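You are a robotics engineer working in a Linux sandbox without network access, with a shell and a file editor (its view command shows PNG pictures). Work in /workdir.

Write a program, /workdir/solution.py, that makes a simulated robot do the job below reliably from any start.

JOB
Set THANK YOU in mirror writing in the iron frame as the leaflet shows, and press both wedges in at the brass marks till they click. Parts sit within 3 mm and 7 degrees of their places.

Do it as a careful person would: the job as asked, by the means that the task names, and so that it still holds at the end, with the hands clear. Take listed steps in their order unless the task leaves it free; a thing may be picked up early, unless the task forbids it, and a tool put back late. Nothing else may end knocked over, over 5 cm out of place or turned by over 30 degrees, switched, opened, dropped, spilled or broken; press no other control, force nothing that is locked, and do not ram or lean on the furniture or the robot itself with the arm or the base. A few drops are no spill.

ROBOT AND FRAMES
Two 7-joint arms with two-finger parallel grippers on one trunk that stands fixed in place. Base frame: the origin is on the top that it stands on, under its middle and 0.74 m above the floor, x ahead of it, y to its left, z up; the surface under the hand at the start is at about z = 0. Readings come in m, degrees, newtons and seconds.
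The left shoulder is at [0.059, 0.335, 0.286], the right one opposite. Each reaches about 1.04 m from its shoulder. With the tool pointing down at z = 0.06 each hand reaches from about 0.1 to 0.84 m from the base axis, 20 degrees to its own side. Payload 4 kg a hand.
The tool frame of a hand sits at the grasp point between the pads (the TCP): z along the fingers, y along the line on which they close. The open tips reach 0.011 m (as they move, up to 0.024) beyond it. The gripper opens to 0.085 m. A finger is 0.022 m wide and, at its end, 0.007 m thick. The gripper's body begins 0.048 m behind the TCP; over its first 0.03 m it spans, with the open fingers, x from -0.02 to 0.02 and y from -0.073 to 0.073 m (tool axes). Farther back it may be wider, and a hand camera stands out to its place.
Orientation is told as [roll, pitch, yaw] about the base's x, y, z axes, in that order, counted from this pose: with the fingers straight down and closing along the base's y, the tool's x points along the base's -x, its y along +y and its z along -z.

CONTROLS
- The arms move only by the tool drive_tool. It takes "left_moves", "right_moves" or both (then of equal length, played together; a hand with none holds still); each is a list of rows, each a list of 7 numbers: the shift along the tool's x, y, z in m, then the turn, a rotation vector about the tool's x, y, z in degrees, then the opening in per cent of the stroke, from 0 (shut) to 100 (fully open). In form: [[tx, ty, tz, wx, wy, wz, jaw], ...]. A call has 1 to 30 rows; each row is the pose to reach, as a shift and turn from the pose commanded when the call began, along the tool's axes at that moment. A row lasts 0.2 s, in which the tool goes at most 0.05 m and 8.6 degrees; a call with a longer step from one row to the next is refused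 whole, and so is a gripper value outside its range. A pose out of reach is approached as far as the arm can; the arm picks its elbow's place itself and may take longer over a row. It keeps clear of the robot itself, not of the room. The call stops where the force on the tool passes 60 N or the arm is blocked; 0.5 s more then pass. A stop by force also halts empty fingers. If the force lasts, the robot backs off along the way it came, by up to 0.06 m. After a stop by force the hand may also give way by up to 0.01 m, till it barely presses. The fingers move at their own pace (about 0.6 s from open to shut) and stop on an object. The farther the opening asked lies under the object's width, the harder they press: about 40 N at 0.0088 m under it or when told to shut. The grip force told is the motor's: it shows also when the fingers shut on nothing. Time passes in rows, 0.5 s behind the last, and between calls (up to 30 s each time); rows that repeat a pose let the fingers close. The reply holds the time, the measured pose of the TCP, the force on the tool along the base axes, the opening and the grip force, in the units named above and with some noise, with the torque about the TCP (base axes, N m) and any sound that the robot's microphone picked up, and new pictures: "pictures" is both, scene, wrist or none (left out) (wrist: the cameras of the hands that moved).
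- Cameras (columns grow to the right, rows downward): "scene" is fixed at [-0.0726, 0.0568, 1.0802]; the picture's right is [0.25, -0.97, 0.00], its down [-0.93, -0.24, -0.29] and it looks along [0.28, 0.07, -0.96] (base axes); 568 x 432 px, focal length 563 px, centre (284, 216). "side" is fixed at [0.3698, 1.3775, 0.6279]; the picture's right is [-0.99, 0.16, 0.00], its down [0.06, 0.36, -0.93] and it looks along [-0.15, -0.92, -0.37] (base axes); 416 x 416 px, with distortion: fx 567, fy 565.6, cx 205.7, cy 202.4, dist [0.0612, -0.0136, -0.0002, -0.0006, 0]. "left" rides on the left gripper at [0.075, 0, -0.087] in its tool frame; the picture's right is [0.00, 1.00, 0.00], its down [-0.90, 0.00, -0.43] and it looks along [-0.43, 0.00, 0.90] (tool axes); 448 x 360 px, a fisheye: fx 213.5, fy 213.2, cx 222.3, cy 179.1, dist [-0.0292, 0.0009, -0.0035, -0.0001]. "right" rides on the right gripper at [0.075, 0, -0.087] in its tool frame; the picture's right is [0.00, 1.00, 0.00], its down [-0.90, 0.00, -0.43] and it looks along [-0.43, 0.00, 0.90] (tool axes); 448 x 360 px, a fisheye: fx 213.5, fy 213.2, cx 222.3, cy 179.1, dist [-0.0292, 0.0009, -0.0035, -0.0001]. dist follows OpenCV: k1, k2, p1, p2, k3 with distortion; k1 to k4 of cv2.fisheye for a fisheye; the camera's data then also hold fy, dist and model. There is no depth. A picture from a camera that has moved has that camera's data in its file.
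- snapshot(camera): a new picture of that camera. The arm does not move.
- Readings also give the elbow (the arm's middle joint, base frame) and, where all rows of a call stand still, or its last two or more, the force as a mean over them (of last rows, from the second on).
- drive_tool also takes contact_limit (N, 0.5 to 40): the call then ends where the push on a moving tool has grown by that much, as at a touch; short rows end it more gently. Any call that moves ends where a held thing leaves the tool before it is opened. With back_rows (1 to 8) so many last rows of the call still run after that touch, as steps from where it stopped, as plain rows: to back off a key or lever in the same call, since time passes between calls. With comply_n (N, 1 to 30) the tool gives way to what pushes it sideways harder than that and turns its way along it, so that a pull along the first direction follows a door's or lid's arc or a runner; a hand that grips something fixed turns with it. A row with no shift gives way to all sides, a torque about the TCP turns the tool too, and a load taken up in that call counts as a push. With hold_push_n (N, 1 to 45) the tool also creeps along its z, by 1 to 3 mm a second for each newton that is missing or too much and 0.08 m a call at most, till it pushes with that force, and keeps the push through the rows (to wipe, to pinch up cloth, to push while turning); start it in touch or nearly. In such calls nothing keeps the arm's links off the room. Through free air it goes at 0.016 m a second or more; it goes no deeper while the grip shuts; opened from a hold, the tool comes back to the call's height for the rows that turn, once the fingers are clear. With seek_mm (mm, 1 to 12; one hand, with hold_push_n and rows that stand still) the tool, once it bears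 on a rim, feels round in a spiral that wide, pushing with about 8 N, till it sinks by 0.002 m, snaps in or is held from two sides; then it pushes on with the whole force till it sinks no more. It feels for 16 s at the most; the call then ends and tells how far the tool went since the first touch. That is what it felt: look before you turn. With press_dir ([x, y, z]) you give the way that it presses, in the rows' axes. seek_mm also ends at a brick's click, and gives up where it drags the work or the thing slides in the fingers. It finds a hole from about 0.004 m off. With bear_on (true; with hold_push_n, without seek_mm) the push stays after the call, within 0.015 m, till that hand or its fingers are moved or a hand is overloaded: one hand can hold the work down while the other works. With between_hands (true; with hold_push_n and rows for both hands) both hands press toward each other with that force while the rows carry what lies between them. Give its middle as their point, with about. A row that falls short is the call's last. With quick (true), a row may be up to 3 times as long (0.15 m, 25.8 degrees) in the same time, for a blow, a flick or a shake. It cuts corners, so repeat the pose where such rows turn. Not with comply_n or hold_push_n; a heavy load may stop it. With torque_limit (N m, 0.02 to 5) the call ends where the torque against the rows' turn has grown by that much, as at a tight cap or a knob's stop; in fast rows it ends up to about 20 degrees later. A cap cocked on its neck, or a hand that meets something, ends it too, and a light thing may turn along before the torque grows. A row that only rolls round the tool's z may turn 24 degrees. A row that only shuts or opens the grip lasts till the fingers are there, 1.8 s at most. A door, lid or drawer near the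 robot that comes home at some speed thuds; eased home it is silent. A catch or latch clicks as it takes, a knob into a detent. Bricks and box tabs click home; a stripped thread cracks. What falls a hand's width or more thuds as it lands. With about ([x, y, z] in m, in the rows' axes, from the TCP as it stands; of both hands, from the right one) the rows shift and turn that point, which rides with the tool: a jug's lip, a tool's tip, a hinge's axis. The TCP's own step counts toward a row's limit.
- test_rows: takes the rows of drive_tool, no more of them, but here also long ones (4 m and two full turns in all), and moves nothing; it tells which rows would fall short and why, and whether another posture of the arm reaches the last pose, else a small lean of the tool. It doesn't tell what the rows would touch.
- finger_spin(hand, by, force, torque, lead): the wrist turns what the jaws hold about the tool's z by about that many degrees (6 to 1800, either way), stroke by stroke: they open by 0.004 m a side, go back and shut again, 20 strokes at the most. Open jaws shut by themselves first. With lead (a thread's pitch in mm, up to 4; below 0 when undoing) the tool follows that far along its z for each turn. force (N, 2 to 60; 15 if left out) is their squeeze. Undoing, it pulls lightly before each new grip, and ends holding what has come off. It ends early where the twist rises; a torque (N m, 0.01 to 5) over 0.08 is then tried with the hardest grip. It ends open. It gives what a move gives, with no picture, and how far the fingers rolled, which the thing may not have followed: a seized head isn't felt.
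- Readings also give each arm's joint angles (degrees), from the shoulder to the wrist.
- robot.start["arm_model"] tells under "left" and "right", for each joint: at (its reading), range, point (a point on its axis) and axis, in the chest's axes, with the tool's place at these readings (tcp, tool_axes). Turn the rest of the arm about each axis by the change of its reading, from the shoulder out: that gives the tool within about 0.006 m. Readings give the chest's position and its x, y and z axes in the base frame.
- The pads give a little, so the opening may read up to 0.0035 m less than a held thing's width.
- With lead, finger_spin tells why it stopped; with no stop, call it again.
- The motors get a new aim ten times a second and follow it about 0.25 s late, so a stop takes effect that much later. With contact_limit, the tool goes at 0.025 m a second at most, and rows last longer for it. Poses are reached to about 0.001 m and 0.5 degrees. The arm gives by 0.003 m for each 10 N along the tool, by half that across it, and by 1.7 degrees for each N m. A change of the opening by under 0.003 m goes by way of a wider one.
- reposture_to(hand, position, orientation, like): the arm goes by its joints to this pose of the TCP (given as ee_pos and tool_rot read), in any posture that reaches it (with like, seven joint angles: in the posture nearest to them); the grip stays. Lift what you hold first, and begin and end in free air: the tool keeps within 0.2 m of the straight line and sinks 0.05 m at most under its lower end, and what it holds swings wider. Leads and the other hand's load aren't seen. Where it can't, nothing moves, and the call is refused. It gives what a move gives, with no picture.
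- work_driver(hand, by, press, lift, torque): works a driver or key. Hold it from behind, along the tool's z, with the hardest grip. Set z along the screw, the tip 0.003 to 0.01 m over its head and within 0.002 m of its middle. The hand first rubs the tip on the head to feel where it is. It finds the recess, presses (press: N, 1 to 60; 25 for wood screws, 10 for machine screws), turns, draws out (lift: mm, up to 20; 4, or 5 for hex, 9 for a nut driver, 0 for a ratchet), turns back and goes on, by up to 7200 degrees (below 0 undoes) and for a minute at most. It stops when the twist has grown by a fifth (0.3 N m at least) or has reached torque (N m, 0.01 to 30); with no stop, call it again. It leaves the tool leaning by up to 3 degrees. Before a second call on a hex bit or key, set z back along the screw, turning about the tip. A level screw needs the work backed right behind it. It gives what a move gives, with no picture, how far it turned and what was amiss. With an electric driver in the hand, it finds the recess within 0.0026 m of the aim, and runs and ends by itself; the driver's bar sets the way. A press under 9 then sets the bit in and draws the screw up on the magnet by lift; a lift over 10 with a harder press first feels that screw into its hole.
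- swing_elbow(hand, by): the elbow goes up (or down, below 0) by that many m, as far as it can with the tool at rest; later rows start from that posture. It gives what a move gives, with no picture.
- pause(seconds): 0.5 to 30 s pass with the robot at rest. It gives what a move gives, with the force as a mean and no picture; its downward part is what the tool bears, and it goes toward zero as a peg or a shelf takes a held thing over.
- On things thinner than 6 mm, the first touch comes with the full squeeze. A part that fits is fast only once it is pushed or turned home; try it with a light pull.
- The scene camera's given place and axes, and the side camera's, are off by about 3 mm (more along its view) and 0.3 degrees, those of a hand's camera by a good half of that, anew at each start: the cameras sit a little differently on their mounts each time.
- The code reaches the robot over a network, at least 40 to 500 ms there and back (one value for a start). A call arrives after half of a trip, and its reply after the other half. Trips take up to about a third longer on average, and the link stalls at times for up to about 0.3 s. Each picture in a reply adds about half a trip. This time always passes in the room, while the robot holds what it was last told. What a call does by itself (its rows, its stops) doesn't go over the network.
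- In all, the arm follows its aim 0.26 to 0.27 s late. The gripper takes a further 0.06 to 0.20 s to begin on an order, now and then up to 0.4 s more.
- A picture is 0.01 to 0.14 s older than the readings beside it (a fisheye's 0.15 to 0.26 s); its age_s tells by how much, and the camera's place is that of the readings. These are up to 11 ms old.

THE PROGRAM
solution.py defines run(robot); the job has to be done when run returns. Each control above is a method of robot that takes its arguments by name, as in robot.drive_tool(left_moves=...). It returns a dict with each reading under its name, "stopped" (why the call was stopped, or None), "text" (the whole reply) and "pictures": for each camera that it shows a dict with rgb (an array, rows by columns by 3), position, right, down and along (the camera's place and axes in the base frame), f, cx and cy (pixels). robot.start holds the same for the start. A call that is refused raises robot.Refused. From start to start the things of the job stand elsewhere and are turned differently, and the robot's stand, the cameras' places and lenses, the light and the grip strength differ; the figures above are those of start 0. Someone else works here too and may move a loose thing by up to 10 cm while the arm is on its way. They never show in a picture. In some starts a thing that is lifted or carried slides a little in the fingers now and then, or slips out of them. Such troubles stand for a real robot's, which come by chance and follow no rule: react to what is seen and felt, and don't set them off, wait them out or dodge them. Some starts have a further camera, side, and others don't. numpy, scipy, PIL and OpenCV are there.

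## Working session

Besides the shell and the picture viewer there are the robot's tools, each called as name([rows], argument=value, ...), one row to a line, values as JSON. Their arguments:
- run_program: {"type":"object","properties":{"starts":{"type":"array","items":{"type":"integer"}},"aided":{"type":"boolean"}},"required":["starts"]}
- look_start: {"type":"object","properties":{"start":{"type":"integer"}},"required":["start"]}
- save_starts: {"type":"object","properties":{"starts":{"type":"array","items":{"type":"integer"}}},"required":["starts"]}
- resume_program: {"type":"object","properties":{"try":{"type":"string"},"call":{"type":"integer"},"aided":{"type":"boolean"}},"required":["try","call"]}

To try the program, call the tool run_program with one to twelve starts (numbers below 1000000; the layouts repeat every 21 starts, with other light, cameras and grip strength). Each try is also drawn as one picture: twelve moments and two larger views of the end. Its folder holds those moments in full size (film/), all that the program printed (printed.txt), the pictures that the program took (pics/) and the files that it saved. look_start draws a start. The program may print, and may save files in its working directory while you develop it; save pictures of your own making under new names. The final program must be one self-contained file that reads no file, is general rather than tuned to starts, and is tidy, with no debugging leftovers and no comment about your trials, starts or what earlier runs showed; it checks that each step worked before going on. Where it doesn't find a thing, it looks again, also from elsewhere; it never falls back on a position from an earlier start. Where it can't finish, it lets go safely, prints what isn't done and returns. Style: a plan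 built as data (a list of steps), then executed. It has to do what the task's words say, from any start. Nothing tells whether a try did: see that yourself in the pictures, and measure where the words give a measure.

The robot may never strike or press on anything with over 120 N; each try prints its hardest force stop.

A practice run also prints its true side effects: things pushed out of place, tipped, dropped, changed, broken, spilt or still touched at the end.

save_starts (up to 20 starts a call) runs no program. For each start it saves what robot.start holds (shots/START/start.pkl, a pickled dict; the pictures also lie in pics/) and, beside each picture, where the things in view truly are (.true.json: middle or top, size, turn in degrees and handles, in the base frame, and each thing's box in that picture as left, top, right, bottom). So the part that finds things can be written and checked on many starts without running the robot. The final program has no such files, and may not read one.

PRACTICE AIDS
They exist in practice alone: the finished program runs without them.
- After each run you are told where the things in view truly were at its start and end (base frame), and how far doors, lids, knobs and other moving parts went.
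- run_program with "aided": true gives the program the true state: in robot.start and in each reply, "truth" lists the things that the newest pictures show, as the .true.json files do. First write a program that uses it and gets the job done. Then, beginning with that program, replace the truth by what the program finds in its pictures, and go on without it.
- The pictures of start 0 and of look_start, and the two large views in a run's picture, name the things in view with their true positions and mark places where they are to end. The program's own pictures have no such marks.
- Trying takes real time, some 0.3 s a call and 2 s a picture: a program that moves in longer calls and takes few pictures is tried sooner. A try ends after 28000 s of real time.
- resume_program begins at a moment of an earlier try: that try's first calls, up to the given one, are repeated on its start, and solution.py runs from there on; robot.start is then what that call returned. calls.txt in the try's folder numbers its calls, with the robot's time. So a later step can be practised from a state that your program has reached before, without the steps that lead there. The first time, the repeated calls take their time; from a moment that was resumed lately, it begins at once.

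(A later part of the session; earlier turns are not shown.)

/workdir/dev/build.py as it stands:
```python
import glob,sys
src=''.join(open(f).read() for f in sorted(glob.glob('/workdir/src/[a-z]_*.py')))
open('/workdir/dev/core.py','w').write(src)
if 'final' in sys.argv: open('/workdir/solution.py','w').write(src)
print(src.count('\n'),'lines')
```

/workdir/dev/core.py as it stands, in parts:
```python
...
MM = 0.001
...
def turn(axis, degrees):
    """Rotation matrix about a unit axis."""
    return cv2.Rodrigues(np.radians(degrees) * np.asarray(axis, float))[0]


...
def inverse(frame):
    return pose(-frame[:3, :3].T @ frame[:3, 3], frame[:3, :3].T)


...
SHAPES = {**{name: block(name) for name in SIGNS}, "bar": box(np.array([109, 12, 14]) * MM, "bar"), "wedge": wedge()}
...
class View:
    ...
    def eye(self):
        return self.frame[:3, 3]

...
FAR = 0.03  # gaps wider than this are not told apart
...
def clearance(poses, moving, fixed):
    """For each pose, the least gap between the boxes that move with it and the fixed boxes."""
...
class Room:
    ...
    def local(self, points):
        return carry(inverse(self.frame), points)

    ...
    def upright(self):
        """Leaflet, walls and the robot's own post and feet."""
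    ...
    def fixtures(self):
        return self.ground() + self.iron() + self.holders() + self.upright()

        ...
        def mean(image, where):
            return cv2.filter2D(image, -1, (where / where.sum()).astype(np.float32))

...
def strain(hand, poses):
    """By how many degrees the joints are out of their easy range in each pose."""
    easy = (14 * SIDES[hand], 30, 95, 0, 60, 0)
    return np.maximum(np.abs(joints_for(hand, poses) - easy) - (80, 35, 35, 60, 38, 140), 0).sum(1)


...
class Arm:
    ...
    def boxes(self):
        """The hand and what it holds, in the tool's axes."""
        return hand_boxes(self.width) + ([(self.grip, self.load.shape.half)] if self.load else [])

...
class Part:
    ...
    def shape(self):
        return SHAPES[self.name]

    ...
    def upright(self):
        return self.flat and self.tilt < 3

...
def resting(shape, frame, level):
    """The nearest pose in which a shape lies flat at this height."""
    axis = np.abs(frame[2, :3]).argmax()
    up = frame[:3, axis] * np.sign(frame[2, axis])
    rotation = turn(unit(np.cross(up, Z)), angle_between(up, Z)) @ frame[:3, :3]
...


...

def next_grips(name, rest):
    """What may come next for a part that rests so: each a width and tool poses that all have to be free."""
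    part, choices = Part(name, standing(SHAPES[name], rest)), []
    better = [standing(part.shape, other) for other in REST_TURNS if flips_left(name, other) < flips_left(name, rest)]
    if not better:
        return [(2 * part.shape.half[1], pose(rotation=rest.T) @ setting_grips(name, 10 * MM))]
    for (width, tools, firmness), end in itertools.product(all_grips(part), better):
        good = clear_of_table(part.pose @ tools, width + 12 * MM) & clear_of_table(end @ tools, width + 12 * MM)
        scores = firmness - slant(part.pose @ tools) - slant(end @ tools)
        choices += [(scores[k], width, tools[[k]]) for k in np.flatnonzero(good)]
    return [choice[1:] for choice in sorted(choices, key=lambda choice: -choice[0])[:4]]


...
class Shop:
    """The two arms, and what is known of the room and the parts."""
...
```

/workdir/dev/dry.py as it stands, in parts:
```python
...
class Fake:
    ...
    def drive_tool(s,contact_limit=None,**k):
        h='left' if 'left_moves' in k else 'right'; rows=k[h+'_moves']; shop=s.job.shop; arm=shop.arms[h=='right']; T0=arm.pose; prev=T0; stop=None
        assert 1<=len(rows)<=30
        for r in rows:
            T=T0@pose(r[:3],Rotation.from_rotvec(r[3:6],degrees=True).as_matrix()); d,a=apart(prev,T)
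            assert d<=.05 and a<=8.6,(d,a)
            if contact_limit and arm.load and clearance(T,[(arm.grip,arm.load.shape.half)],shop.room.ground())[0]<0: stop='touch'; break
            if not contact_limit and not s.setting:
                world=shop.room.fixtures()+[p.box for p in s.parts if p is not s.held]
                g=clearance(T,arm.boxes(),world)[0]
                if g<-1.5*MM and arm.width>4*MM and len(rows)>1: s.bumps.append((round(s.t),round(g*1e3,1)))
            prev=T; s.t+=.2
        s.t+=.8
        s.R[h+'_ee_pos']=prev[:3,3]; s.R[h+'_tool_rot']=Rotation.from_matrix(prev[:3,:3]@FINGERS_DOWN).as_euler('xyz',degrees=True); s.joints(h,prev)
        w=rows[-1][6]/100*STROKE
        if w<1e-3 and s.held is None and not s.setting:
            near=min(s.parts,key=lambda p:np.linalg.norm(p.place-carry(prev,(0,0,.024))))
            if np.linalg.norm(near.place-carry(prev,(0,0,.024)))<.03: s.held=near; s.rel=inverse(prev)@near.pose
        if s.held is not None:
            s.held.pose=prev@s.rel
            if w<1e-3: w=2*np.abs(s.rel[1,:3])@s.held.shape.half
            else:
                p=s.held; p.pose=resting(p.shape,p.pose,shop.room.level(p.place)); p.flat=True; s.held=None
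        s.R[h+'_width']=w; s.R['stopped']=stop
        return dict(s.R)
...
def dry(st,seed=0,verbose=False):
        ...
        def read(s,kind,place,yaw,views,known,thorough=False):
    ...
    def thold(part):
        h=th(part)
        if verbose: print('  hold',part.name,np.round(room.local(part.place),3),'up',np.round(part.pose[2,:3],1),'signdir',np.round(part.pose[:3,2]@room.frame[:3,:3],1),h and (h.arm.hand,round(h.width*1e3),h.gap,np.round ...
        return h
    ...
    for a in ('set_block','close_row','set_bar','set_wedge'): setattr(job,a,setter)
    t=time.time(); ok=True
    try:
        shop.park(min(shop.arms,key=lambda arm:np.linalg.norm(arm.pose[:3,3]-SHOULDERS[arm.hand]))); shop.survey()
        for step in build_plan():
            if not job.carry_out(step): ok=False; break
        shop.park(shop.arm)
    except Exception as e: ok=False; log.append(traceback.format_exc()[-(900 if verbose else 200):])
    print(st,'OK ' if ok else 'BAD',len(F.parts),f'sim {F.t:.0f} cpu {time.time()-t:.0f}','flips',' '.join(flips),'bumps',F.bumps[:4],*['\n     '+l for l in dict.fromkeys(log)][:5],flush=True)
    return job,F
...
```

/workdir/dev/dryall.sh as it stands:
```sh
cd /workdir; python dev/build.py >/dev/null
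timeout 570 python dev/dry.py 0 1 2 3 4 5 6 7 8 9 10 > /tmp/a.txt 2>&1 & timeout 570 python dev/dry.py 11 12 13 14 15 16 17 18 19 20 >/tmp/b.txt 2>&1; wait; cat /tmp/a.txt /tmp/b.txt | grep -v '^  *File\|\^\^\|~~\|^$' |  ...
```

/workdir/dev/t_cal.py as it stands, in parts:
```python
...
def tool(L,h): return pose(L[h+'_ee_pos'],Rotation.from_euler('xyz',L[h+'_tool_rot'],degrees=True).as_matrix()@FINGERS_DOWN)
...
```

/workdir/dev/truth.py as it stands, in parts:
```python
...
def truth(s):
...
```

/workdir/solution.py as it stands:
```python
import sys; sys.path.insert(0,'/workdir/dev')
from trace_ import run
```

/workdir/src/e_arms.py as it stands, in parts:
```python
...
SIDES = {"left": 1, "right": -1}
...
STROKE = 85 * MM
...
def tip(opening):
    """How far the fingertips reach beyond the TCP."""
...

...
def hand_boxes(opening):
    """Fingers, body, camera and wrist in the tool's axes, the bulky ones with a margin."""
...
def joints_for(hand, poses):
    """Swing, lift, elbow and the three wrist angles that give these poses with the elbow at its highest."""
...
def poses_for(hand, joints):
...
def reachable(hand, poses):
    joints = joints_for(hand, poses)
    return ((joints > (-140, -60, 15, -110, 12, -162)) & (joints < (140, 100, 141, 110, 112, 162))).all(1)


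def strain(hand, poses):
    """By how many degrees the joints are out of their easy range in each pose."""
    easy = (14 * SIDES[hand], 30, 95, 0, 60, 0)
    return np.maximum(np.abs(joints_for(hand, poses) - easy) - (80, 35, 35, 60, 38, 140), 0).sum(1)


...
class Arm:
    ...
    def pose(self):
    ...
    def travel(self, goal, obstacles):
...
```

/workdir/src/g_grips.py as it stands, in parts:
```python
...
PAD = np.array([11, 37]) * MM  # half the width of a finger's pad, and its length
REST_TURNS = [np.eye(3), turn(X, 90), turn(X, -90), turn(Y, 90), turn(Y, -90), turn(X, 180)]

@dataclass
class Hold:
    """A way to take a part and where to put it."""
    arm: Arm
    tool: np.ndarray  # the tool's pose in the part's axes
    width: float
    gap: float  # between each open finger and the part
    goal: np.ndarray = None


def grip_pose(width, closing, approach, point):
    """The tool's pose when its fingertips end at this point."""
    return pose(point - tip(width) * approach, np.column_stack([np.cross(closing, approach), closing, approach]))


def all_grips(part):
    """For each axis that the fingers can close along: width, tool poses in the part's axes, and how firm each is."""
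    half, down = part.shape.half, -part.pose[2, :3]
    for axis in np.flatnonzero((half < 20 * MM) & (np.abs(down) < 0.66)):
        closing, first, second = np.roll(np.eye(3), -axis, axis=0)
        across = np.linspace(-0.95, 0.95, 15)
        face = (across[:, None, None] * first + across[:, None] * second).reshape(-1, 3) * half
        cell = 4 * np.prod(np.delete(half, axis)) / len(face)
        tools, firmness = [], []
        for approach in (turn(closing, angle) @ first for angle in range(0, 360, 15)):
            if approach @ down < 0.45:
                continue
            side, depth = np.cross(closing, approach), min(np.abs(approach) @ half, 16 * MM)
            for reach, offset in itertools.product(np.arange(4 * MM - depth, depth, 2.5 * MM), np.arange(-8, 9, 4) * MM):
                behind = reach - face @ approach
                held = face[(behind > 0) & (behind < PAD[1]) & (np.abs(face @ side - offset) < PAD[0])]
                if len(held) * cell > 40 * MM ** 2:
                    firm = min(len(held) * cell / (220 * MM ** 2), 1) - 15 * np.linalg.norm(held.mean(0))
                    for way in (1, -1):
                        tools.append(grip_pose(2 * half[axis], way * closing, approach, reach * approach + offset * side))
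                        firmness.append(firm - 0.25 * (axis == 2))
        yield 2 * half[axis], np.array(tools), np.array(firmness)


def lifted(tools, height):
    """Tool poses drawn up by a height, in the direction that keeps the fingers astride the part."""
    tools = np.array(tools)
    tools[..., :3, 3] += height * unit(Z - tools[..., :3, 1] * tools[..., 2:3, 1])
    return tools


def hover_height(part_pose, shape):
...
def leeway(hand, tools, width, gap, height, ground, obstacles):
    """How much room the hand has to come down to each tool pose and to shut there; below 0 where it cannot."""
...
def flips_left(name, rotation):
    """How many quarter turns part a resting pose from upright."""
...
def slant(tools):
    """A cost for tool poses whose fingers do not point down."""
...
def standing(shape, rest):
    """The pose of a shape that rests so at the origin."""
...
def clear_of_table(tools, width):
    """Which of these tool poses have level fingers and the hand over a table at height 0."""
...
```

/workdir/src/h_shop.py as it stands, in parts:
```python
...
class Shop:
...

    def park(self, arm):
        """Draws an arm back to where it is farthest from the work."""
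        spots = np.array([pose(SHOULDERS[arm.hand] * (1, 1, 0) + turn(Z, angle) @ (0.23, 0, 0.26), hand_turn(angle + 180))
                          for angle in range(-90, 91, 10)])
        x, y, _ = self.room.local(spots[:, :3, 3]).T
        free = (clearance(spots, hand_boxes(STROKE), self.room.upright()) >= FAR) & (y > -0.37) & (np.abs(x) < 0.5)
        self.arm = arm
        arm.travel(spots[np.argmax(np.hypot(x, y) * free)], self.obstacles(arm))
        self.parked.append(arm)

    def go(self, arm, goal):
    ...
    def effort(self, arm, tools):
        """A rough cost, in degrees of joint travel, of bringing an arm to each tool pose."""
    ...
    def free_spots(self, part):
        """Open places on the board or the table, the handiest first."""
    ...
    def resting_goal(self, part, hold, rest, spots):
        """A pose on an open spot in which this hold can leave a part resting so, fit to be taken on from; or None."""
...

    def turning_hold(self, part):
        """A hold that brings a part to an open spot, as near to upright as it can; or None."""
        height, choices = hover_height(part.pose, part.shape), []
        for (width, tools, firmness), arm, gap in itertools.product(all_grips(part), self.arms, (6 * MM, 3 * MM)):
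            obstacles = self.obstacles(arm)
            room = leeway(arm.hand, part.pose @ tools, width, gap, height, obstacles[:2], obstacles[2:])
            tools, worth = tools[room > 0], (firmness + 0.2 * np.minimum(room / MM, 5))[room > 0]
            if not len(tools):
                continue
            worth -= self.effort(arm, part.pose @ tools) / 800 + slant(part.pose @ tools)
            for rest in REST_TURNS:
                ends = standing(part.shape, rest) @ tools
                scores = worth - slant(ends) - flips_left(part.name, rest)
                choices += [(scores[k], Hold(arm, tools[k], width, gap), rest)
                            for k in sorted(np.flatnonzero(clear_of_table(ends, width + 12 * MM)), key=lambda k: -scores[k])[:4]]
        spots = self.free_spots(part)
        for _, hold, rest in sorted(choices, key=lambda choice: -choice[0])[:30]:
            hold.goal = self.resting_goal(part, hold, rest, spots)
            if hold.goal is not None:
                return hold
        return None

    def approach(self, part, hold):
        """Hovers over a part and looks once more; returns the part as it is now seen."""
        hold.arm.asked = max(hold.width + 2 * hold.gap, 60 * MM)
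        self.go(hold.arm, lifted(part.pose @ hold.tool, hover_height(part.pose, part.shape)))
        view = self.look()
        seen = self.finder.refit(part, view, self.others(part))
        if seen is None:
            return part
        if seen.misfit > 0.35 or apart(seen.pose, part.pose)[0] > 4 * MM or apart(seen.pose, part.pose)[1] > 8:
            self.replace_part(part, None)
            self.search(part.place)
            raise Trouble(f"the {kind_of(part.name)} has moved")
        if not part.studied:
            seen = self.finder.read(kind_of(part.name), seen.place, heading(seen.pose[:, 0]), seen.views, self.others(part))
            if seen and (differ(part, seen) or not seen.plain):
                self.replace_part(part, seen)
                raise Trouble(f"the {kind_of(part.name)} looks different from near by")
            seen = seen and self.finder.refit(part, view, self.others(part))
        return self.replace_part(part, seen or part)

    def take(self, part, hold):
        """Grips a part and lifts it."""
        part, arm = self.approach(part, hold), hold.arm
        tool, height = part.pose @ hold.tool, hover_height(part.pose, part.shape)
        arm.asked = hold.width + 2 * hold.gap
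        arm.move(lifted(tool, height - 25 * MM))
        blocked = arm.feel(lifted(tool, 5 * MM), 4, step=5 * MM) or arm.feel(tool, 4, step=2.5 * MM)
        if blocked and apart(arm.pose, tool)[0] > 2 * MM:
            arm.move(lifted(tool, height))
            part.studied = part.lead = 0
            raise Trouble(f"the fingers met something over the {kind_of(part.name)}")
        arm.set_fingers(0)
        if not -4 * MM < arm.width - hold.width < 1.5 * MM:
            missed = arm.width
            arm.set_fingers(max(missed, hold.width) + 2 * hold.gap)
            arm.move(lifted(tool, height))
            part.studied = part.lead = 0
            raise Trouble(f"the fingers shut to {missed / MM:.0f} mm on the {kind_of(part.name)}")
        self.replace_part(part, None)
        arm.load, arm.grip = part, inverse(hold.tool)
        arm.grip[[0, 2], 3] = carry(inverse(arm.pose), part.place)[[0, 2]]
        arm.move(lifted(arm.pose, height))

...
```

View /workdir/view/a.png

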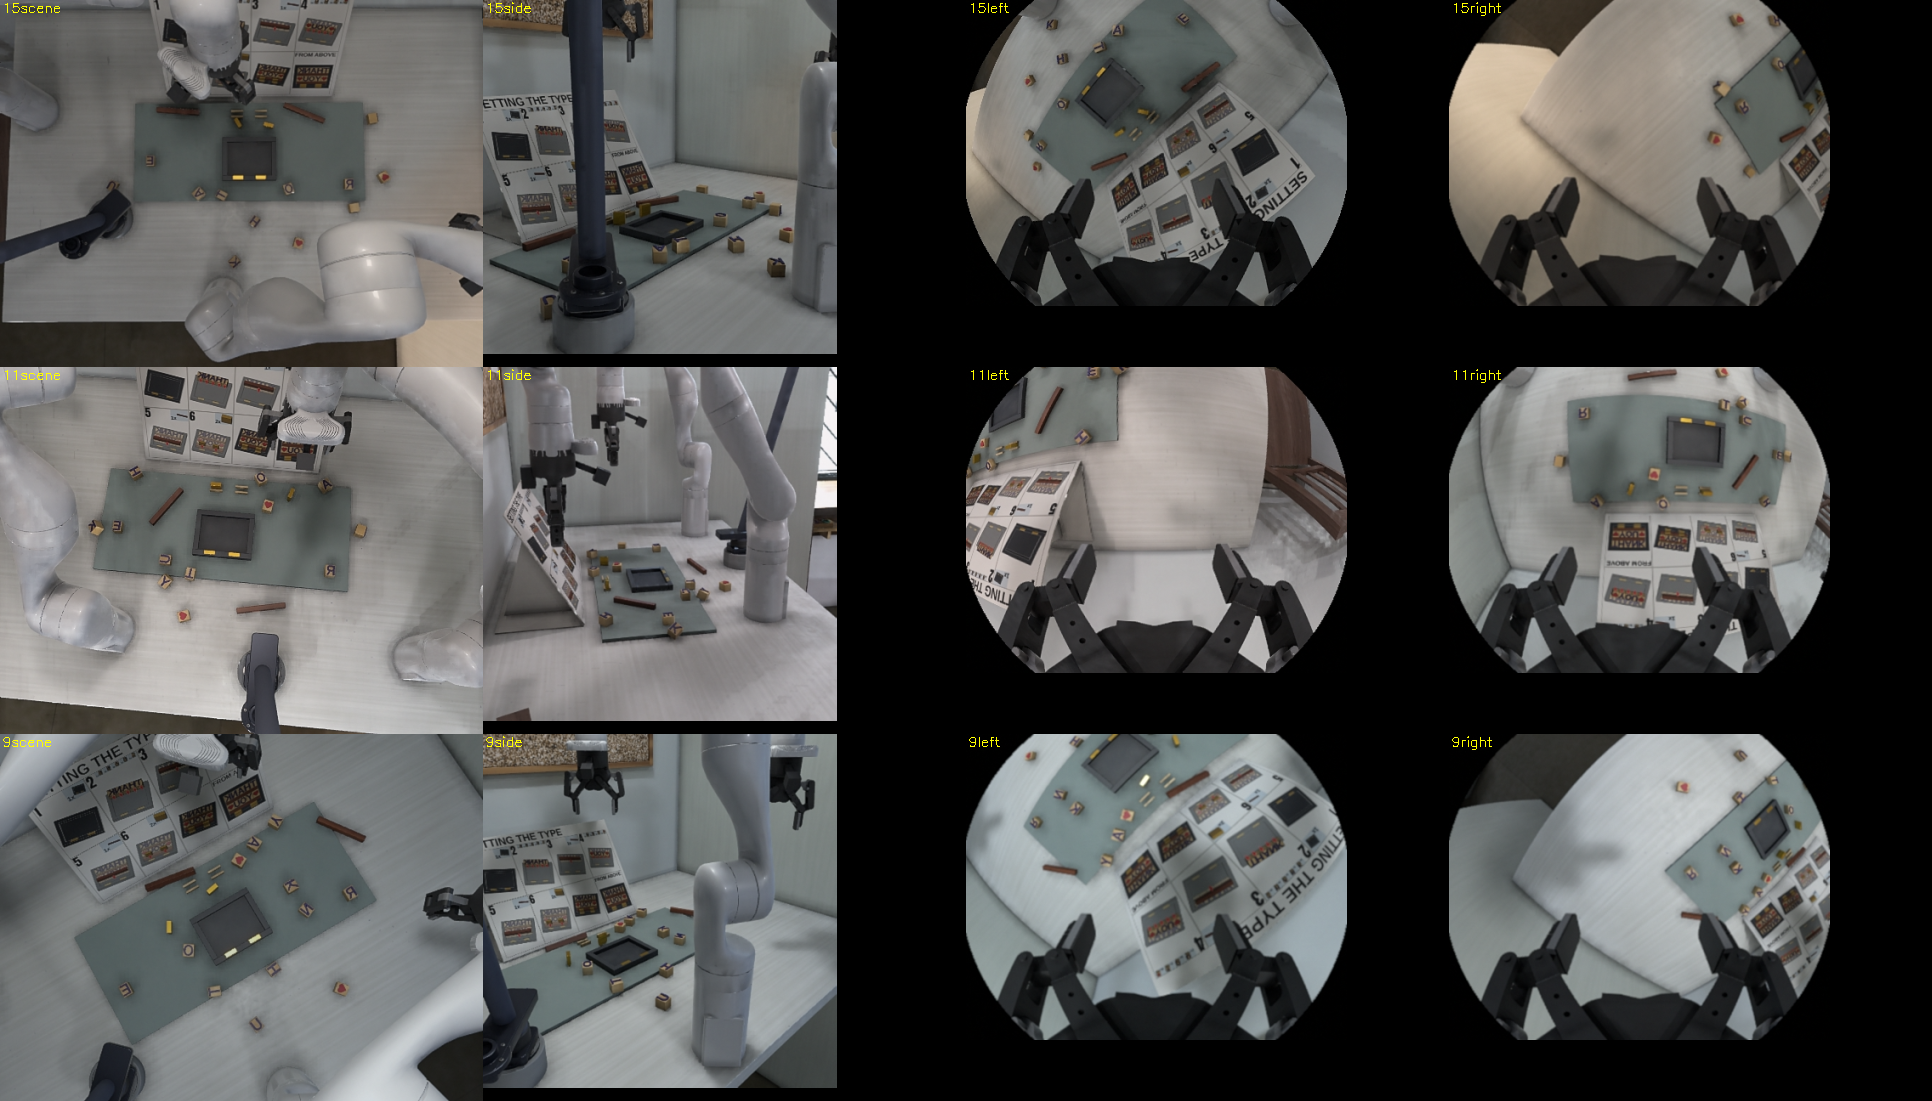

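```bash
cd /workdir && python - <<'E'
p='src/e_arms.py'; s=open(p).read()
s=s.replace('''    joints = joints_for(hand, poses)
    return ((joints > (-140, -60, 15, -110, 12, -162)) & (joints < (140, 100, 141, 110, 112, 162))).all(1)''','''    joints = joints_for(hand, poses) * (SIDES[hand], 1, 1, 1, 1, 1)
    return ((joints > (-84, -60, 15, -110, 12, -162)) & (joints < (140, 100, 141, 110, 112, 162))).all(1)''')
s=s.replace("easy = (14 * SIDES[hand], 30, 95, 0, 60, 0)","easy = (15 * SIDES[hand], 30, 95, 0, 60, 0)")
open(p,'w').write(s)

p='src/g_grips.py'; s=open(p).read()
a=s.index('@dataclass'); b=s.index('def lifted')
s=s[:a]+'''@dataclass
class Hold:
    """A way to take a part and where to put it."""
    arm: Arm
    tool: np.ndarray  # the tool's pose in the part's axes
    width: float
    gap: float  # between each open finger and the part
    goal: np.ndarray = None
    skew: float = 0.0  # where room is short, the hand comes rolled by this angle and the part settles between the pads

    def coming_to(self, part):
        return skewed(part.pose @ self.tool, self.width, self.skew)


def grip_pose(width, closing, approach, point):
    """The tool's pose when its fingertips end at this point."""
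    return pose(point - tip(width) * approach, np.column_stack([np.cross(closing, approach), closing, approach]))


def skewed(tools, width, angle):
    """Tool poses rolled about the line between the fingertips."""
    return tools @ pose(tip(width) * Z, turn(X, angle)) @ pose(-tip(width) * Z)


def all_grips(part):
    """For each axis that the fingers can close along: width, tool poses in the part's axes, and how firm each is."""
    half, down = part.shape.half, -part.pose[2, :3]
    for axis in np.flatnonzero((half < 20 * MM) & (np.abs(down) < 0.66)):
        closing, first, second = np.roll(np.eye(3), -axis, axis=0)
        across = np.linspace(-0.97, 0.97, 31)
        face = (across[:, None, None] * first + across[:, None] * second).reshape(-1, 3) * half
        cell = 4 * np.prod(np.delete(half, axis)) / len(face)
        tools, firmness = [], []
        for approach in (turn(closing, angle) @ first for angle in range(0, 360, 15)):
            if approach @ down < 0.45:
                continue
            side, depth = np.cross(closing, approach), (np.abs(approach) * (half < 20 * MM)) @ half
            anchors = np.outer(np.arange(-2, 3), 21 * MM * X if part.name == "bar" else 4 * MM * side)
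            for reach, anchor in itertools.product(np.arange(2 * MM - depth, depth + 4 * MM, 2.5 * MM), anchors):
                point = anchor + reach * approach
                behind = (point - face) @ approach
                held = face[(behind > 0) & (behind < PAD[1]) & (np.abs((face - point) @ side) < PAD[0])]
                if len(held) * cell > 35 * MM ** 2:
                    firm = min(len(held) * cell / (220 * MM ** 2), 1) - 15 * np.linalg.norm(held.mean(0))
                    tools += [grip_pose(2 * half[axis], way * closing, approach, point) for way in (1, -1)]
                    firmness += [firm - 0.25 * (axis == 2)] * 2
        yield 2 * half[axis], np.array(tools), np.array(firmness)


'''+s[b:]
open(p,'w').write(s)

p='src/h_shop.py'; s=open(p).read()
a=s.index('    def park'); b=s.index('    def go(')
s=s[:a]+'''    def park(self, arm):
        """Raises an arm out of the way, turned as far from the work as the walls allow."""
        spots = poses_for(arm.hand, np.array([(swing, -15, 72, 0, 100, 0) for swing in range(-80, 81, 10)]))
        x, y, _ = self.room.local(spots[:, :3, 3]).T
        free = (clearance(spots, hand_boxes(STROKE), self.room.upright()) >= FAR) & (y > -0.37) & (np.abs(x) < 0.5)
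        self.arm = arm
        arm.travel(spots[np.argmax(np.hypot(x, y) * free)], self.obstacles(arm))
        self.parked.append(arm)

'''+s[b:]
a=s.index('    def turning_hold'); b=s.index('    def approach')
s=s[:a]+'''    def turning_holds(self, part, skew):
        """The holds that can lift a part and leave it on one of its faces: score, hold and that way of resting."""
        height, choices = hover_height(part.pose, part.shape), []
        for (width, tools, firmness), arm, gap in itertools.product(all_grips(part), self.arms, (6 * MM, 3 * MM)):
            gap += np.median(part.shape.half) * np.sin(np.radians(abs(skew)))
            obstacles, coming = self.obstacles(arm), skewed(part.pose @ tools, width, skew)
            room = leeway(arm.hand, coming, width, gap, height, obstacles[:2], obstacles[2:])
            if room.max() <= 0:
                continue
            worth = firmness + 0.2 * np.minimum(room / MM, 5) - self.effort(arm, coming) / 800 - slant(coming)
            for rest in REST_TURNS:
                ends = standing(part.shape, rest) @ tools
                good = room > 0
                good[good] = clear_of_table(ends[good], width + 12 * MM)
                scores = worth - slant(ends) - flips_left(part.name, rest) - abs(skew) / 40
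                choices += [(scores[k], Hold(arm, tools[k], width, gap, skew=skew), rest)
                            for k in sorted(np.flatnonzero(good), key=lambda k: -scores[k])[:4]]
        return choices

    def turning_hold(self, part):
        """A hold that brings a part to an open spot, as near to upright as it can; or None."""
        spots = self.free_spots(part)
        for skews in ([0], [-15, 15, -30, 30]):
            choices = [choice for skew in skews for choice in self.turning_holds(part, skew)]
            for _, hold, rest in sorted(choices, key=lambda choice: -choice[0])[:30]:
                hold.goal = self.resting_goal(part, hold, rest, spots)
                if hold.goal is not None:
                    return hold
        return None

'''+s[b:]
s=s.replace("self.go(hold.arm, lifted(part.pose @ hold.tool, hover_height(part.pose, part.shape)))","self.go(hold.arm, lifted(hold.coming_to(part), hover_height(part.pose, part.shape)))")
s=s.replace("tool, height = part.pose @ hold.tool, hover_height(part.pose, part.shape)","tool, height = hold.coming_to(part), hover_height(part.pose, part.shape)")
s=s.replace("if not -4 * MM < arm.width - hold.width < 1.5 * MM:","if not -4 * MM < arm.width - hold.width < (1.5 + abs(hold.skew) / 3) * MM:")
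open(p,'w').write(s)
p='dev/dry.py'; s=open(p).read()
s=s.replace("h.gap,np","round(h.gap*1e3),h.skew,np").replace("s.rel=inverse(prev)@near.pose","s.rel=inverse(prev)@near.pose; s.fresh=True")
s=s.replace("""            s.held.pose=prev@s.rel
""","""            if arm.load and s.fresh: s.rel=arm.grip.copy(); s.fresh=False
            s.held.pose=prev@s.rel
""").replace("if w<1e-3: w=2*np.abs(s.rel[1,:3])@s.held.shape.half","if w<1e-3: w=2*s.held.shape.half[np.abs(s.rel[1,:3]).argmax()]")
s=s.replace("round(g*1e3,1)))","round(float(g)*1e3,1)))")
open(p,'w').write(s)
E
export OMP_NUM_THREADS=1 OPENBLAS_NUM_THREADS=1; bash dev/dryall.sh
```

```text
0 OK  14 sim 487 cpu 6 flips N H T bumps []
1 OK  15 sim 544 cpu 12 flips T U U heart heart bumps []
2 OK  15 sim 554 cpu 7 flips T T heart Y bar bumps []
3 OK  15 sim 558 cpu 8 flips A A O wedge wedge bumps []
4 OK  15 sim 532 cpu 5 flips H T U bar bumps []
5 OK  14 sim 608 cpu 8 flips N A U O wedge wedge bumps []
6 OK  16 sim 647 cpu 10 flips K A T bar U bar wedge wedge wedge bumps []
7 OK  14 sim 538 cpu 7 flips N T O heart wedge bumps []
8 OK  15 sim 683 cpu 12 flips K N N U bar bar wedge wedge wedge bumps []
9 OK  15 sim 465 cpu 5 flips bar heart bar bumps []
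10 OK  14 sim 585 cpu 9 flips K K N U wedge bumps []
11 BAD 14 sim 675 cpu 15 flips K N N Y heart bumps [] 
     set bar (bar at 0, -26 mm): the fingers shut to 0 mm on the bar
12 OK  15 sim 547 cpu 6 flips K O heart heart bar bumps []
13 OK  14 sim 543 cpu 7 flips U O Y bar wedge bumps []
14 OK  15 sim 444 cpu 3 flips bar Y bumps []
15 OK  15 sim 549 cpu 7 flips K N heart U Y bumps [(310, -3.2), (310, -4.2), (315, -8.6), (316, -8.6)]
16 OK  15 sim 470 cpu 5 flips N heart bar bumps []
17 OK  14 sim 485 cpu 6 flips U O wedge bumps []
18 OK  15 sim 509 cpu 6 flips K H H bar bumps []
19 BAD 14 sim 599 cpu 12 flips N A U heart bar bar bar bar bar bumps [] 
     ps[-1:]*5: raise RuntimeError('loop '+' '.join(flips))
RuntimeError: loop N A U heart bar bar bar bar bar
20 OK  15 sim 537 cpu 6 flips T heart Y bar bumps []
```

```bash
cd /workdir && sed -i 's/near=min(s.parts,key=lambda p:np.linalg.norm(p.place-carry(prev,(0,0,.024))))/dist=lambda p:np.linalg.norm(np.maximum(np.abs(carry(inverse(p.pose)@prev,(0,0,.024)))-p.shape.half,0)); near=min(s.parts,key=dist)/; s/if np.linalg.norm(near.place-carry(prev,(0,0,.024)))<.03:/if dist(near)<.01:/' dev/dry.py; export OMP_NUM_THREADS=1 OPENBLAS_NUM_THREADS=1; python dev/dry.py 11 19 15 9 6 v | grep -v '^  *File\|\^\^\|~~\|^$' | cut -c1-200 | grep 'bar\|U\|wedge'
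```

```text
  hold bar [ 0.099 -0.16   0.007] up [0. 0. 1.] signdir [0. 0. 1.] ('left', 12, 6, 0, array([ 0.5 ,  0.  , -0.87]), array([-55.,  -0.,  23.]), 'rest', array([0., 0., 1.]))
  put bar [ 0.135 -0.02   0.016] tilt 0
11 OK  14 sim 579 cpu 7 flips K N N Y heart bar bumps []
  hold U [-0.085 -0.12   0.016] up [0.2 0.3 0.9] signdir [0.3 0.2 0.9] ('right', 21, 6, 0, array([ 0., -0., -1.]), array([ 0.,  0., 21.]), 'rest', array([0., 0., 1.]))
  put U [-0.135 -0.02   0.02 ] tilt 0
  hold bar [-0.301  0.044  0.006] up [-0.  1. -0.] signdir [-1.  -0.1 -0. ] ('left', 14, 6, 0, array([-0., -1.,  0.]), array([ 0., 28.,  0.]), 'rest', array([0., 1., 0.]))
  put bar [-0.255  0.04   0.015] tilt 90
  hold bar [-0.255  0.04   0.015] up [ 0.  1. -0.] signdir [-1.  0. -0.] ('left', 14, 6, 0, array([-0., -1.,  0.]), array([ 0., 21.,  0.]), 'rest', array([0., 1., 0.]))
  put bar [-0.225  0.04   0.015] tilt 90
  hold bar [-0.225  0.04   0.015] up [ 0.  1. -0.] signdir [-1.  0. -0.] ('left', 14, 6, 0, array([-0., -1.,  0.]), array([ 0., 21.,  0.]), 'rest', array([0., 1., 0.]))
  put bar [-0.135  0.025  0.015] tilt 90
  hold bar [-0.135  0.025  0.015] up [0. 1. 0.] signdir [-0.9  0.5  0. ] ('right', 14, 6, 0, array([ 0.5 , -0.87,  0.  ]), array([-13.,  22.,   0.]), 'rest', array([-1.,  0.,  0.]))
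  put bar [-0.165  0.055  0.064] tilt 90
  hold bar [-0.165  0.055  0.064] up [-1. -0.  0.] signdir [ 0.5 -0.9  0. ] ('right', 12, 6, 0, array([ 0.71,  0.  , -0.71]), array([-19.,   0.,  19.]), 'rest', array([0., 0., 1.]))
  put bar [-0.135 -0.005  0.016] tilt 0
19 BAD 14 sim 599 cpu 10 flips N A U heart bar bar bar bar bar bumps [] 
RuntimeError: loop N A U heart bar bar bar bar bar
  hold U [-0.341 -0.066  0.012] up [0. 0. 1.] signdir [0. 0. 1.] ('right', 21, 9, 15, array([ 0.  ,  0.71, -0.71]), array([ -0., -19.,  19.]), 'rest', array([0., 0., 1.]))
  put U [-0.165  0.01   0.02 ] tilt 0
15 OK  15 sim 549 cpu 5 flips K N heart U Y bumps [(310, -3.2), (310, -4.2), (315, -8.6), (316, -8.6)]
  hold bar [-0.059  0.15   0.014] up [ 0.1 -0.5  0.9] signdir [0.  0.5 0.9] ('left', 12, 10, 30, array([-0.5 ,  0.  , -0.87]), array([13.,  0., 23.]), 'rest', array([0., 0., 1.]))
  put bar [-0.18   0.085  0.016] tilt 0
  hold bar [0.305 0.062 0.014] up [-0.1 -0.1  1. ] signdir [0.2 0.  1. ] ('right', 12, 6, 0, array([ 0.,  0., -1.]), array([-0.,  0., 19.]), 'rest', array([0., 0., 1.]))
  put bar [0.135 0.025 0.016] tilt 0
9 OK  15 sim 465 cpu 4 flips bar heart bar bumps []
  hold bar [ 0.191 -0.155  0.007] up [0. 0. 1.] signdir [0. 0. 1.] ('right', 12, 6, 0, array([ 0.26,  0.  , -0.97]), array([-27.,   0.,  21.]), 'rest', array([0., 0., 1.]))
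  put bar [ 0.135 -0.02   0.016] tilt 0
  hold U [-0.093 -0.166  0.012] up [0. 0. 1.] signdir [0. 0. 1.] ('right', 25, 6, 0, array([ 0.5 ,  0.  , -0.87]), array([-5.,  0., 17.]), 'rest', array([0., 0., 1.]))
  put U [-0.03  -0.14   0.012] tilt 0
  hold bar [ 0.08  -0.131  0.013] up [-0.1  0.1  1. ] signdir [-0.  -0.1  1. ] ('left', 12, 6, 0, array([ 0.26,  0.  , -0.97]), array([-6.,  0., 21.]), 'rest', array([0., 0., 1.]))
  put bar [ 0.135 -0.02   0.016] tilt 0
  hold wedge [-0.067  0.16   0.005] up [ 0.  1. -0.] signdir [ 0. -1. -0.] ('right', 24, 6, 0, array([ 0., -1.,  0.]), array([ 0., 22., -0.]), 'rest', array([0., 1., 0.]))
  put wedge [-0.135  0.085  0.014] tilt 90
  hold wedge [-0.135  0.085  0.014] up [ 0.  1. -0.] signdir [ 0.3 -1.  -0. ] ('left', 24, 6, 0, array([ 0., -1.,  0.]), array([ 0., 22., -0.]), 'rest', array([0., 1., 0.]))
  put wedge [-0.135  0.07   0.014] tilt 90
  hold wedge [-0.135  0.07   0.014] up [-0.  1. -0.] signdir [ 0.9 -0.5 -0. ] ('left', 24, 6, 0, array([ 0.  , -0.87, -0.5 ]), array([ 0., 24.,  9.]), 'rest', array([0., 0., 1.]))
  put wedge [0.135 0.07  0.023] tilt 0
6 OK  16 sim 647 cpu 7 flips K A T bar U bar wedge wedge wedge bumps []
```

```bash
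cd /workdir && cat > /tmp/e.py <<'E'
import sys; sys.path.insert(0,'/workdir/dev')
from dry import *
rg=Shop.resting_goal; th=Shop.turning_holds
def ths(s,part,skew):
    c=th(s,part,skew)
    if part.name==sys.argv[2]:
        best={}
        for sc,h,r in c:
            k=(h.arm.hand,flips_left(part.name,r))
            if k not in best or sc>best[k][0]: best[k]=(sc,np.round(h.tool[:3,2],1).tolist(),strain(h.arm.hand,h.coming_to(part)).round())
        print('   ',skew,{k:(round(float(v[0]),2),*v[1:]) for k,v in best.items()})
    return c
def r(s,part,hold,rest,spots):
    g=rg(s,part,hold,rest,spots)
    if g is None and part.name==sys.argv[2]: print('    no goal',hold.arm.hand,hold.tool[:3,2].round(1),rest[2].round())
    return g
Shop.resting_goal=r; Shop.turning_holds=ths
dry(int(sys.argv[1]),0,True)
E
export OMP_NUM_THREADS=1 OPENBLAS_NUM_THREADS=1; python /tmp/e.py 19 bar | grep '^   \|bar' | cut -c1-330 | head -20;  python /tmp/e.py 6 wedge | grep '^   \|wedge' | cut -c1-330
```

```text
    0 {('left', 2): (-1.44, [-0.0, -1.0, 0.0], array([12.]))}
  hold bar [-0.301  0.044  0.006] up [-0.  1. -0.] signdir [-1.  -0.1 -0. ] ('left', 14, 6, 0, array([-0., -1.,  0.]), array([ 0., 28.,  0.]), 'rest', array([0., 1., 0.]))
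  put bar [-0.255  0.04   0.015] tilt 90
    0 {('left', 2): (-0.42, [-0.0, -1.0, 0.0], array([16.])), ('left', 1): (-0.09, [0.5, -0.9, 0.0], array([0.])), ('right', 2): (-1.23, [-0.3, -1.0, 0.0], array([59.])), ('right', 1): (-0.79, [-0.5, -0.9, 0.0], array([52.]))}
    no goal left [ 0.5 -0.9  0. ] [-1.  0.  0.]
    no goal left [ 0.5 -0.9  0. ] [-1.  0.  0.]
    no goal left [ 0.5 -0.9  0. ] [-1.  0.  0.]
    no goal left [ 0.5 -0.9  0. ] [-1.  0.  0.]
    no goal left [ 0.5 -0.9  0. ] [-1.  0.  0.]
  hold bar [-0.255  0.04   0.015] up [ 0.  1. -0.] signdir [-1.  0. -0.] ('left', 14, 6, 0, array([-0., -1.,  0.]), array([ 0., 21.,  0.]), 'rest', array([0., 1., 0.]))
  put bar [-0.225  0.04   0.015] tilt 90
    0 {('left', 2): (-0.42, [-0.0, -1.0, 0.0], array([17.])), ('left', 1): (-0.08, [0.5, -0.9, 0.0], array([0.])), ('right', 2): (-0.89, [-0.0, -1.0, 0.0], array([52.])), ('right', 1): (-0.65, [-0.5, -0.9, 0.0], array([31.]))}
    no goal left [ 0.5 -0.9  0. ] [-1.  0.  0.]
    no goal left [ 0.5 -0.9  0. ] [-1.  0.  0.]
    no goal left [ 0.5 -0.9  0. ] [-1.  0.  0.]
    no goal left [ 0.5 -0.9  0. ] [-1.  0.  0.]
    no goal left [ 0.5 -0.9  0. ] [-1.  0.  0.]
  hold bar [-0.225  0.04   0.015] up [ 0.  1. -0.] signdir [-1.  0. -0.] ('left', 14, 6, 0, array([-0., -1.,  0.]), array([ 0., 21.,  0.]), 'rest', array([0., 1., 0.]))
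  put bar [-0.135  0.025  0.015] tilt 90
    0 {('left', 2): (-0.43, [-0.0, -1.0, 0.0], array([17.])), ('left', 1): (-0.08, [0.5, -0.9, 0.0], array([0.])), ('right', 2): (-0.56, [-0.0, -1.0, 0.0], array([0.])), ('right', 1): (-0.32, [0.5, -0.9, 0.0], array([0.]))}
    0 {('left', 1): (0.24, [0.0, -1.0, 0.0], array([17.])), ('right', 0): (0.16, [0.0, -0.9, -0.5], array([0.])), ('right', 1): (0.33, [0.0, -1.0, 0.0], array([2.]))}
  hold wedge [-0.067  0.16   0.005] up [ 0.  1. -0.] signdir [ 0. -1. -0.] ('right', 24, 6, 0, array([ 0., -1.,  0.]), array([ 0., 22., -0.]), 'rest', array([0., 1., 0.]))
  put wedge [-0.135  0.085  0.014] tilt 90
    0 {('left', 1): (0.63, [0.0, -1.0, 0.0], array([2.])), ('right', 0): (0.7, [0.0, -0.9, -0.5], array([8.])), ('right', 1): (0.37, [0.0, -1.0, 0.0], array([8.]))}
    no goal right [ 0.  -0.9 -0.5] [0. 0. 1.]
  hold wedge [-0.135  0.085  0.014] up [ 0.  1. -0.] signdir [ 0.3 -1.  -0. ] ('left', 24, 6, 0, array([ 0., -1.,  0.]), array([ 0., 22., -0.]), 'rest', array([0., 1., 0.]))
  put wedge [-0.135  0.07   0.014] tilt 90
    0 {('left', 0): (1.0, [0.0, -0.9, -0.5], array([1.])), ('left', 1): (0.59, [0.0, -1.0, 0.0], array([4.])), ('left', 2): (-1.04, [0.0, -0.9, 0.5], array([0.])), ('right', 1): (0.38, [0.0, -1.0, 0.0], array([5.]))}
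  hold wedge [-0.135  0.07   0.014] up [-0.  1. -0.] signdir [ 0.9 -0.5 -0. ] ('left', 24, 6, 0, array([ 0.  , -0.87, -0.5 ]), array([ 0., 24.,  9.]), 'rest', array([0., 0., 1.]))
  put wedge [0.135 0.07  0.023] tilt 0
6 OK  16 sim 647 cpu 7 flips K A T bar U bar wedge wedge wedge bumps []
```

```bash
cd /workdir && python - <<'E'
p='src/g_grips.py'; s=open(p).read()
s=s.replace('''def next_grips(''','''def best_by_turn(tools, scores, good):
    """Among the good tool poses, the index of the best one for each way that the hand is turned."""
    order = np.flatnonzero(good)[np.argsort(-scores[good])]
    return order[np.unique(tools[order, :3, :3].round(2).reshape(-1, 9) + 0.0, axis=0, return_index=True)[1]]


def next_grips(''')
s=s.replace("for k in np.flatnonzero(good)]\n    return [choice[1:] for choice in sorted(choices, key=lambda choice: -choice[0])[:4]]","for k in best_by_turn(tools, scores, good)]\n    return [choice[1:] for choice in sorted(choices, key=lambda choice: -choice[0])[:6]]")
open(p,'w').write(s)
p='src/h_shop.py'; s=open(p).read()
s=s.replace('''                choices += [(scores[k], Hold(arm, tools[k], width, gap, skew=skew), rest)
                            for k in sorted(np.flatnonzero(good), key=lambda k: -scores[k])[:4]]''','''                choices += [(scores[k], Hold(arm, tools[k], width, gap, skew=skew), rest)
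                            for k in best_by_turn(tools, scores, good)]''')
s=s.replace("- flips_left(part.name, rest) - abs(skew) / 40","- 1.3 * flips_left(part.name, rest) - abs(skew) / 40")
open(p,'w').write(s)
E
python dev/build.py; export OMP_NUM_THREADS=1 OPENBLAS_NUM_THREADS=1; python /tmp/e.py 19 bar | grep '^   \|bar' | cut -c1-330 | head -20;  python /tmp/e.py 6 wedge | grep '^   \|wedge' | cut -c1-330; python - <<'E'
import sys; sys.path.insert(0,'/workdir/dev')
from core import *
for n in ('bar','wedge','H'):
  for r in REST_TURNS[1::2]:
    print(n,r[2].round(),[(round(w*1e3),t[0,:3,2].round(1).tolist(),t[0,:3,0].round(1).tolist(),(t[0,:3,3]*1e3).round().tolist()) for w,t in next_grips(n,r)][:4])
E
```

```text
1869 lines
    0 {('left', 2): (-2.04, [-0.0, -1.0, 0.0], array([12.]))}
  hold bar [-0.301  0.044  0.006] up [-0.  1. -0.] signdir [-1.  -0.1 -0. ] ('left', 14, 6, 0, array([-0., -1.,  0.]), array([ 0., 28.,  0.]), 'rest', array([0., 1., 0.]))
  put bar [-0.255  0.04   0.015] tilt 90
    0 {('left', 2): (-1.02, [-0.0, -1.0, 0.0], array([16.])), ('left', 1): (-0.39, [0.5, -0.9, 0.0], array([0.])), ('right', 2): (-1.83, [-0.3, -1.0, 0.0], array([59.])), ('right', 1): (-1.09, [-0.5, -0.9, 0.0], array([52.]))}
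    no goal left [ 0.5 -0.9  0. ] [-1.  0.  0.]
    no goal left [ 0.5 -0.9  0. ] [-1.  0.  0.]
  hold bar [-0.255  0.04   0.015] up [ 0.  1. -0.] signdir [-1.  0. -0.] ('left', 14, 6, 0, array([-0., -1.,  0.]), array([ 0., 21.,  0.]), 'rest', array([0., 1., 0.]))
  put bar [-0.225  0.04   0.015] tilt 90
    0 {('left', 2): (-1.02, [-0.0, -1.0, 0.0], array([17.])), ('left', 1): (-0.38, [0.5, -0.9, 0.0], array([0.])), ('right', 2): (-1.49, [-0.0, -1.0, 0.0], array([52.])), ('right', 1): (-0.95, [-0.5, -0.9, 0.0], array([31.]))}
    no goal left [ 0.5 -0.9  0. ] [-1.  0.  0.]
    no goal left [ 0.5 -0.9  0. ] [-1.  0.  0.]
  hold bar [-0.225  0.04   0.015] up [ 0.  1. -0.] signdir [-1.  0. -0.] ('right', 14, 6, 0, array([-0.5 , -0.87,  0.  ]), array([-8., 22., -0.]), 'rest', array([1., 0., 0.]))
  put bar [-0.21   0.055  0.064] tilt 90
    0 {('left', 0): (1.45, [-0.7, 0.0, -0.7], array([0.])), ('left', 1): (0.51, [-0.9, 0.0, -0.5], array([0.])), ('right', 1): (0.21, [-0.9, 0.0, 0.5], array([10.])), ('right', 0): (1.0, [-0.7, 0.0, 0.7], array([34.])), ('left', 2): (-1.79, [-0.5, -0.9, 0.0], array([0.])), ('right', 2): (-2.1, [-0.5, -0.9, 0.0], array([17.]))}
    no goal left [-0.7  0.  -0.7] [0. 0. 1.]
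    no goal left [-0.7  0.  -0.7] [0. 0. 1.]
  hold bar [-0.21   0.055  0.064] up [ 1.  0. -0.] signdir [-0.5  0.9 -0. ] ('right', 12, 6, 0, array([-0.71,  0.  ,  0.71]), array([ 19.,   0., -19.]), 'rest', array([ 0.,  0., -1.]))
  put bar [-0.135  0.025  0.016] tilt 0
19 OK  14 sim 655 cpu 7 flips N A U heart bar bar bar bar bumps [(568, -3.9), (568, -14.3), (569, -19.6), (569, -20.1)]
    0 {('left', 1): (-0.06, [0.0, -1.0, 0.0], array([17.])), ('right', 0): (0.16, [0.0, -0.9, -0.5], array([0.])), ('right', 1): (0.03, [0.0, -1.0, 0.0], array([2.]))}
  hold wedge [-0.067  0.16   0.005] up [ 0.  1. -0.] signdir [ 0. -1. -0.] ('right', 24, 6, 0, array([ 0.  , -0.87, -0.5 ]), array([ 0., 24.,  9.]), 'rest', array([0., 0., 1.]))
  put wedge [-0.18   0.085  0.023] tilt 0
6 OK  16 sim 580 cpu 6 flips K A T bar U bar wedge bumps []
bar [0. 1. 0.] [(14, [-0.5, -0.9, 0.0], [-0.9, 0.5, 0.0], [14.0, 24.0, 0.0]), (14, [-0.5, -0.9, 0.0], [0.9, -0.5, 0.0], [14.0, 24.0, 0.0]), (14, [0.5, -0.9, 0.0], [-0.9, -0.5, 0.0], [-14.0, 24.0, 0.0]), (14, [0.5, -0.9, 0.0], [0.9, 0.5, -0.0], [-14.0, 24.0, 0.0])]
bar [-1.  0.  0.] [(12, [0.7, 0.0, -0.7], [-0.7, 0.0, -0.7], [-19.0, 0.0, 19.0]), (12, [0.7, 0.0, -0.7], [0.7, -0.0, 0.7], [-19.0, 0.0, 19.0]), (12, [0.7, 0.0, 0.7], [-0.7, 0.0, 0.7], [-19.0, 0.0, -19.0]), (12, [0.7, 0.0, 0.7], [0.7, 0.0, -0.7], [-19.0, 0.0, -19.0])]
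bar [ 0.  0. -1.] [(12, [0.0, -0.0, 1.0], [-1.0, 0.0, 0.0], [0.0, 0.0, -21.0])]
wedge [0. 1. 0.] [(24, [0.0, -0.5, -0.9], [0.0, 0.9, -0.5], [0.0, 19.0, 17.0]), (24, [0.0, -0.9, -0.5], [0.0, -0.5, 0.9], [0.0, 24.0, 9.0]), (24, [0.0, -0.7, -0.7], [0.0, -0.7, 0.7], [0.0, 22.0, 17.0]), (24, [0.0, -0.7, -0.7], [0.0, 0.7, -0.7], [0.0, 22.0, 17.0])]
wedge [-1.  0.  0.] [(9, [0.7, 0.0, -0.7], [-0.7, 0.0, -0.7], [-15.0, 0.0, 15.0]), (9, [0.7, 0.0, -0.7], [0.7, -0.0, 0.7], [-15.0, 0.0, 15.0]), (9, [0.9, 0.0, -0.5], [0.5, -0.0, 0.9], [-17.0, 0.0, 10.0]), (9, [0.5, 0.0, -0.9], [-0.9, 0.0, -0.5], [-14.0, 0.0, 16.0])]
wedge [ 0.  0. -1.] [(9, [0.7, 0.0, 0.7], [-0.7, 0.0, 0.7], [-15.0, 0.0, -15.0]), (9, [0.7, 0.0, 0.7], [0.7, 0.0, -0.7], [-15.0, 0.0, -15.0]), (9, [-0.7, 0.0, 0.7], [-0.7, 0.0, -0.7], [15.0, 0.0, -15.0]), (9, [-0.7, 0.0, 0.7], [0.7, -0.0, 0.7], [15.0, 0.0, -15.0])]
H [0. 1. 0.] [(22, [0.0, -0.7, -0.7], [0.0, -0.7, 0.7], [0.0, 15.0, 15.0]), (22, [0.0, -0.7, -0.7], [0.0, 0.7, -0.7], [0.0, 15.0, 15.0]), (22, [0.0, -0.5, -0.9], [0.0, 0.9, -0.5], [0.0, 10.0, 18.0]), (22, [0.0, -0.9, -0.5], [0.0, -0.5, 0.9], [0.0, 16.0, 14.0])]
H [-1.  0.  0.] [(25, [0.7, 0.0, -0.7], [-0.7, 0.0, -0.7], [-16.0, 0.0, 16.0]), (25, [0.7, 0.0, -0.7], [0.7, -0.0, 0.7], [-16.0, 0.0, 16.0]), (25, [0.9, 0.0, -0.5], [0.5, -0.0, 0.9], [-19.0, 0.0, 11.0]), (25, [0.5, 0.0, -0.9], [-0.9, 0.0, -0.5], [-15.0, 0.0, 18.0])]
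H [ 0.  0. -1.] [(22, [0.0, -0.7, 0.7], [-0.0, 0.7, 0.7], [0.0, 15.0, -15.0]), (22, [0.0, -0.7, 0.7], [0.0, -0.7, -0.7], [0.0, 15.0, -15.0]), (22, [0.0, 0.7, 0.7], [0.0, 0.7, -0.7], [0.0, -15.0, -15.0]), (22, [0.0, 0.7, 0.7], [0.0, -0.7, 0.7], [0.0, -15.0, -15.0])]
```

```bash
cd /workdir && python - <<'E'
p='dev/dry.py'; s=open(p).read()
s=s.replace("s.bumps.append((round(s.t),round(float(g)*1e3,1)))","""
                    k=np.argmin([clearance(T,arm.boxes(),[w])[0] for w in world]); b=np.argmin([clearance(T,[x],[world[k]])[0] for x in arm.boxes()])
                    s.bumps.append(f"{g*1e3:.0f}:box{b}:obs{k-len(shop.room.fixtures())}:"+'/'.join(f.name for f in traceback.extract_stack()[-7:-3]))""")
s=s.replace("F.bumps[:4]","F.bumps[-2:]")
open(p,'w').write(s)
E
export OMP_NUM_THREADS=1 OPENBLAS_NUM_THREADS=1; python dev/dry.py 19 15; cat > /tmp/f.py <<'E'
import sys; sys.path.insert(0,'/workdir/dev')
from core import *
part=Part('bar',standing(SHAPES['bar'],turn(X,90)))
for w,tools,f in all_grips(part):
    end=standing(part.shape,turn(Y,90))
    a=clear_of_table(part.pose@tools,w+.012); b=clear_of_table(end@tools,w+.012)
    for k in best_by_turn(tools,f,a): print(round(w*1e3),tools[k,:3,2].round(2),tools[k,:3,0].round(1),(tools[k,:3,3]*1e3).round(),f[k].round(2),b[k])
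E
python /tmp/f.py
```

```text
19 OK  14 sim 655 cpu 10 flips N A U heart bar bar bar bar bumps ['-18:box11:obs-22:put_down/bring/go/travel', '-10:box11:obs-22:put_down/bring/go/travel']
15 OK  15 sim 549 cpu 8 flips K N heart U Y bumps ['-6:box11:obs-11:put_down/bring/go/travel', '-6:box11:obs-11:put_down/bring/go/travel']
14 [-0. -1.  0.] [-1.  0.  0.] [ 0. 21.  0.] 0.73 False
14 [-0.26 -0.97  0.  ] [-1.   0.3  0. ] [ 6. 22.  0.] 0.44 False
14 [ 0.26 -0.97  0.  ] [-1.  -0.3  0. ] [-6. 22.  0.] 0.44 False
14 [-0.5  -0.87  0.  ] [-0.9  0.5  0. ] [14. 24.  0.] 0.03 False
14 [ 0.5  -0.87  0.  ] [-0.9 -0.5  0. ] [-14.  24.   0.] 0.03 True
14 [-0.5  -0.87  0.  ] [ 0.9 -0.5  0. ] [14. 24.  0.] 0.03 False
14 [ 0.5  -0.87  0.  ] [ 0.9  0.5 -0. ] [-14.  24.   0.] 0.03 True
14 [-0.26 -0.97  0.  ] [ 1.  -0.3  0. ] [ 6. 22.  0.] 0.44 False
14 [ 0.26 -0.97  0.  ] [ 1.   0.3 -0. ] [-6. 22.  0.] 0.44 False
14 [-0. -1.  0.] [ 1. -0.  0.] [ 0. 21.  0.] 0.73 False
```

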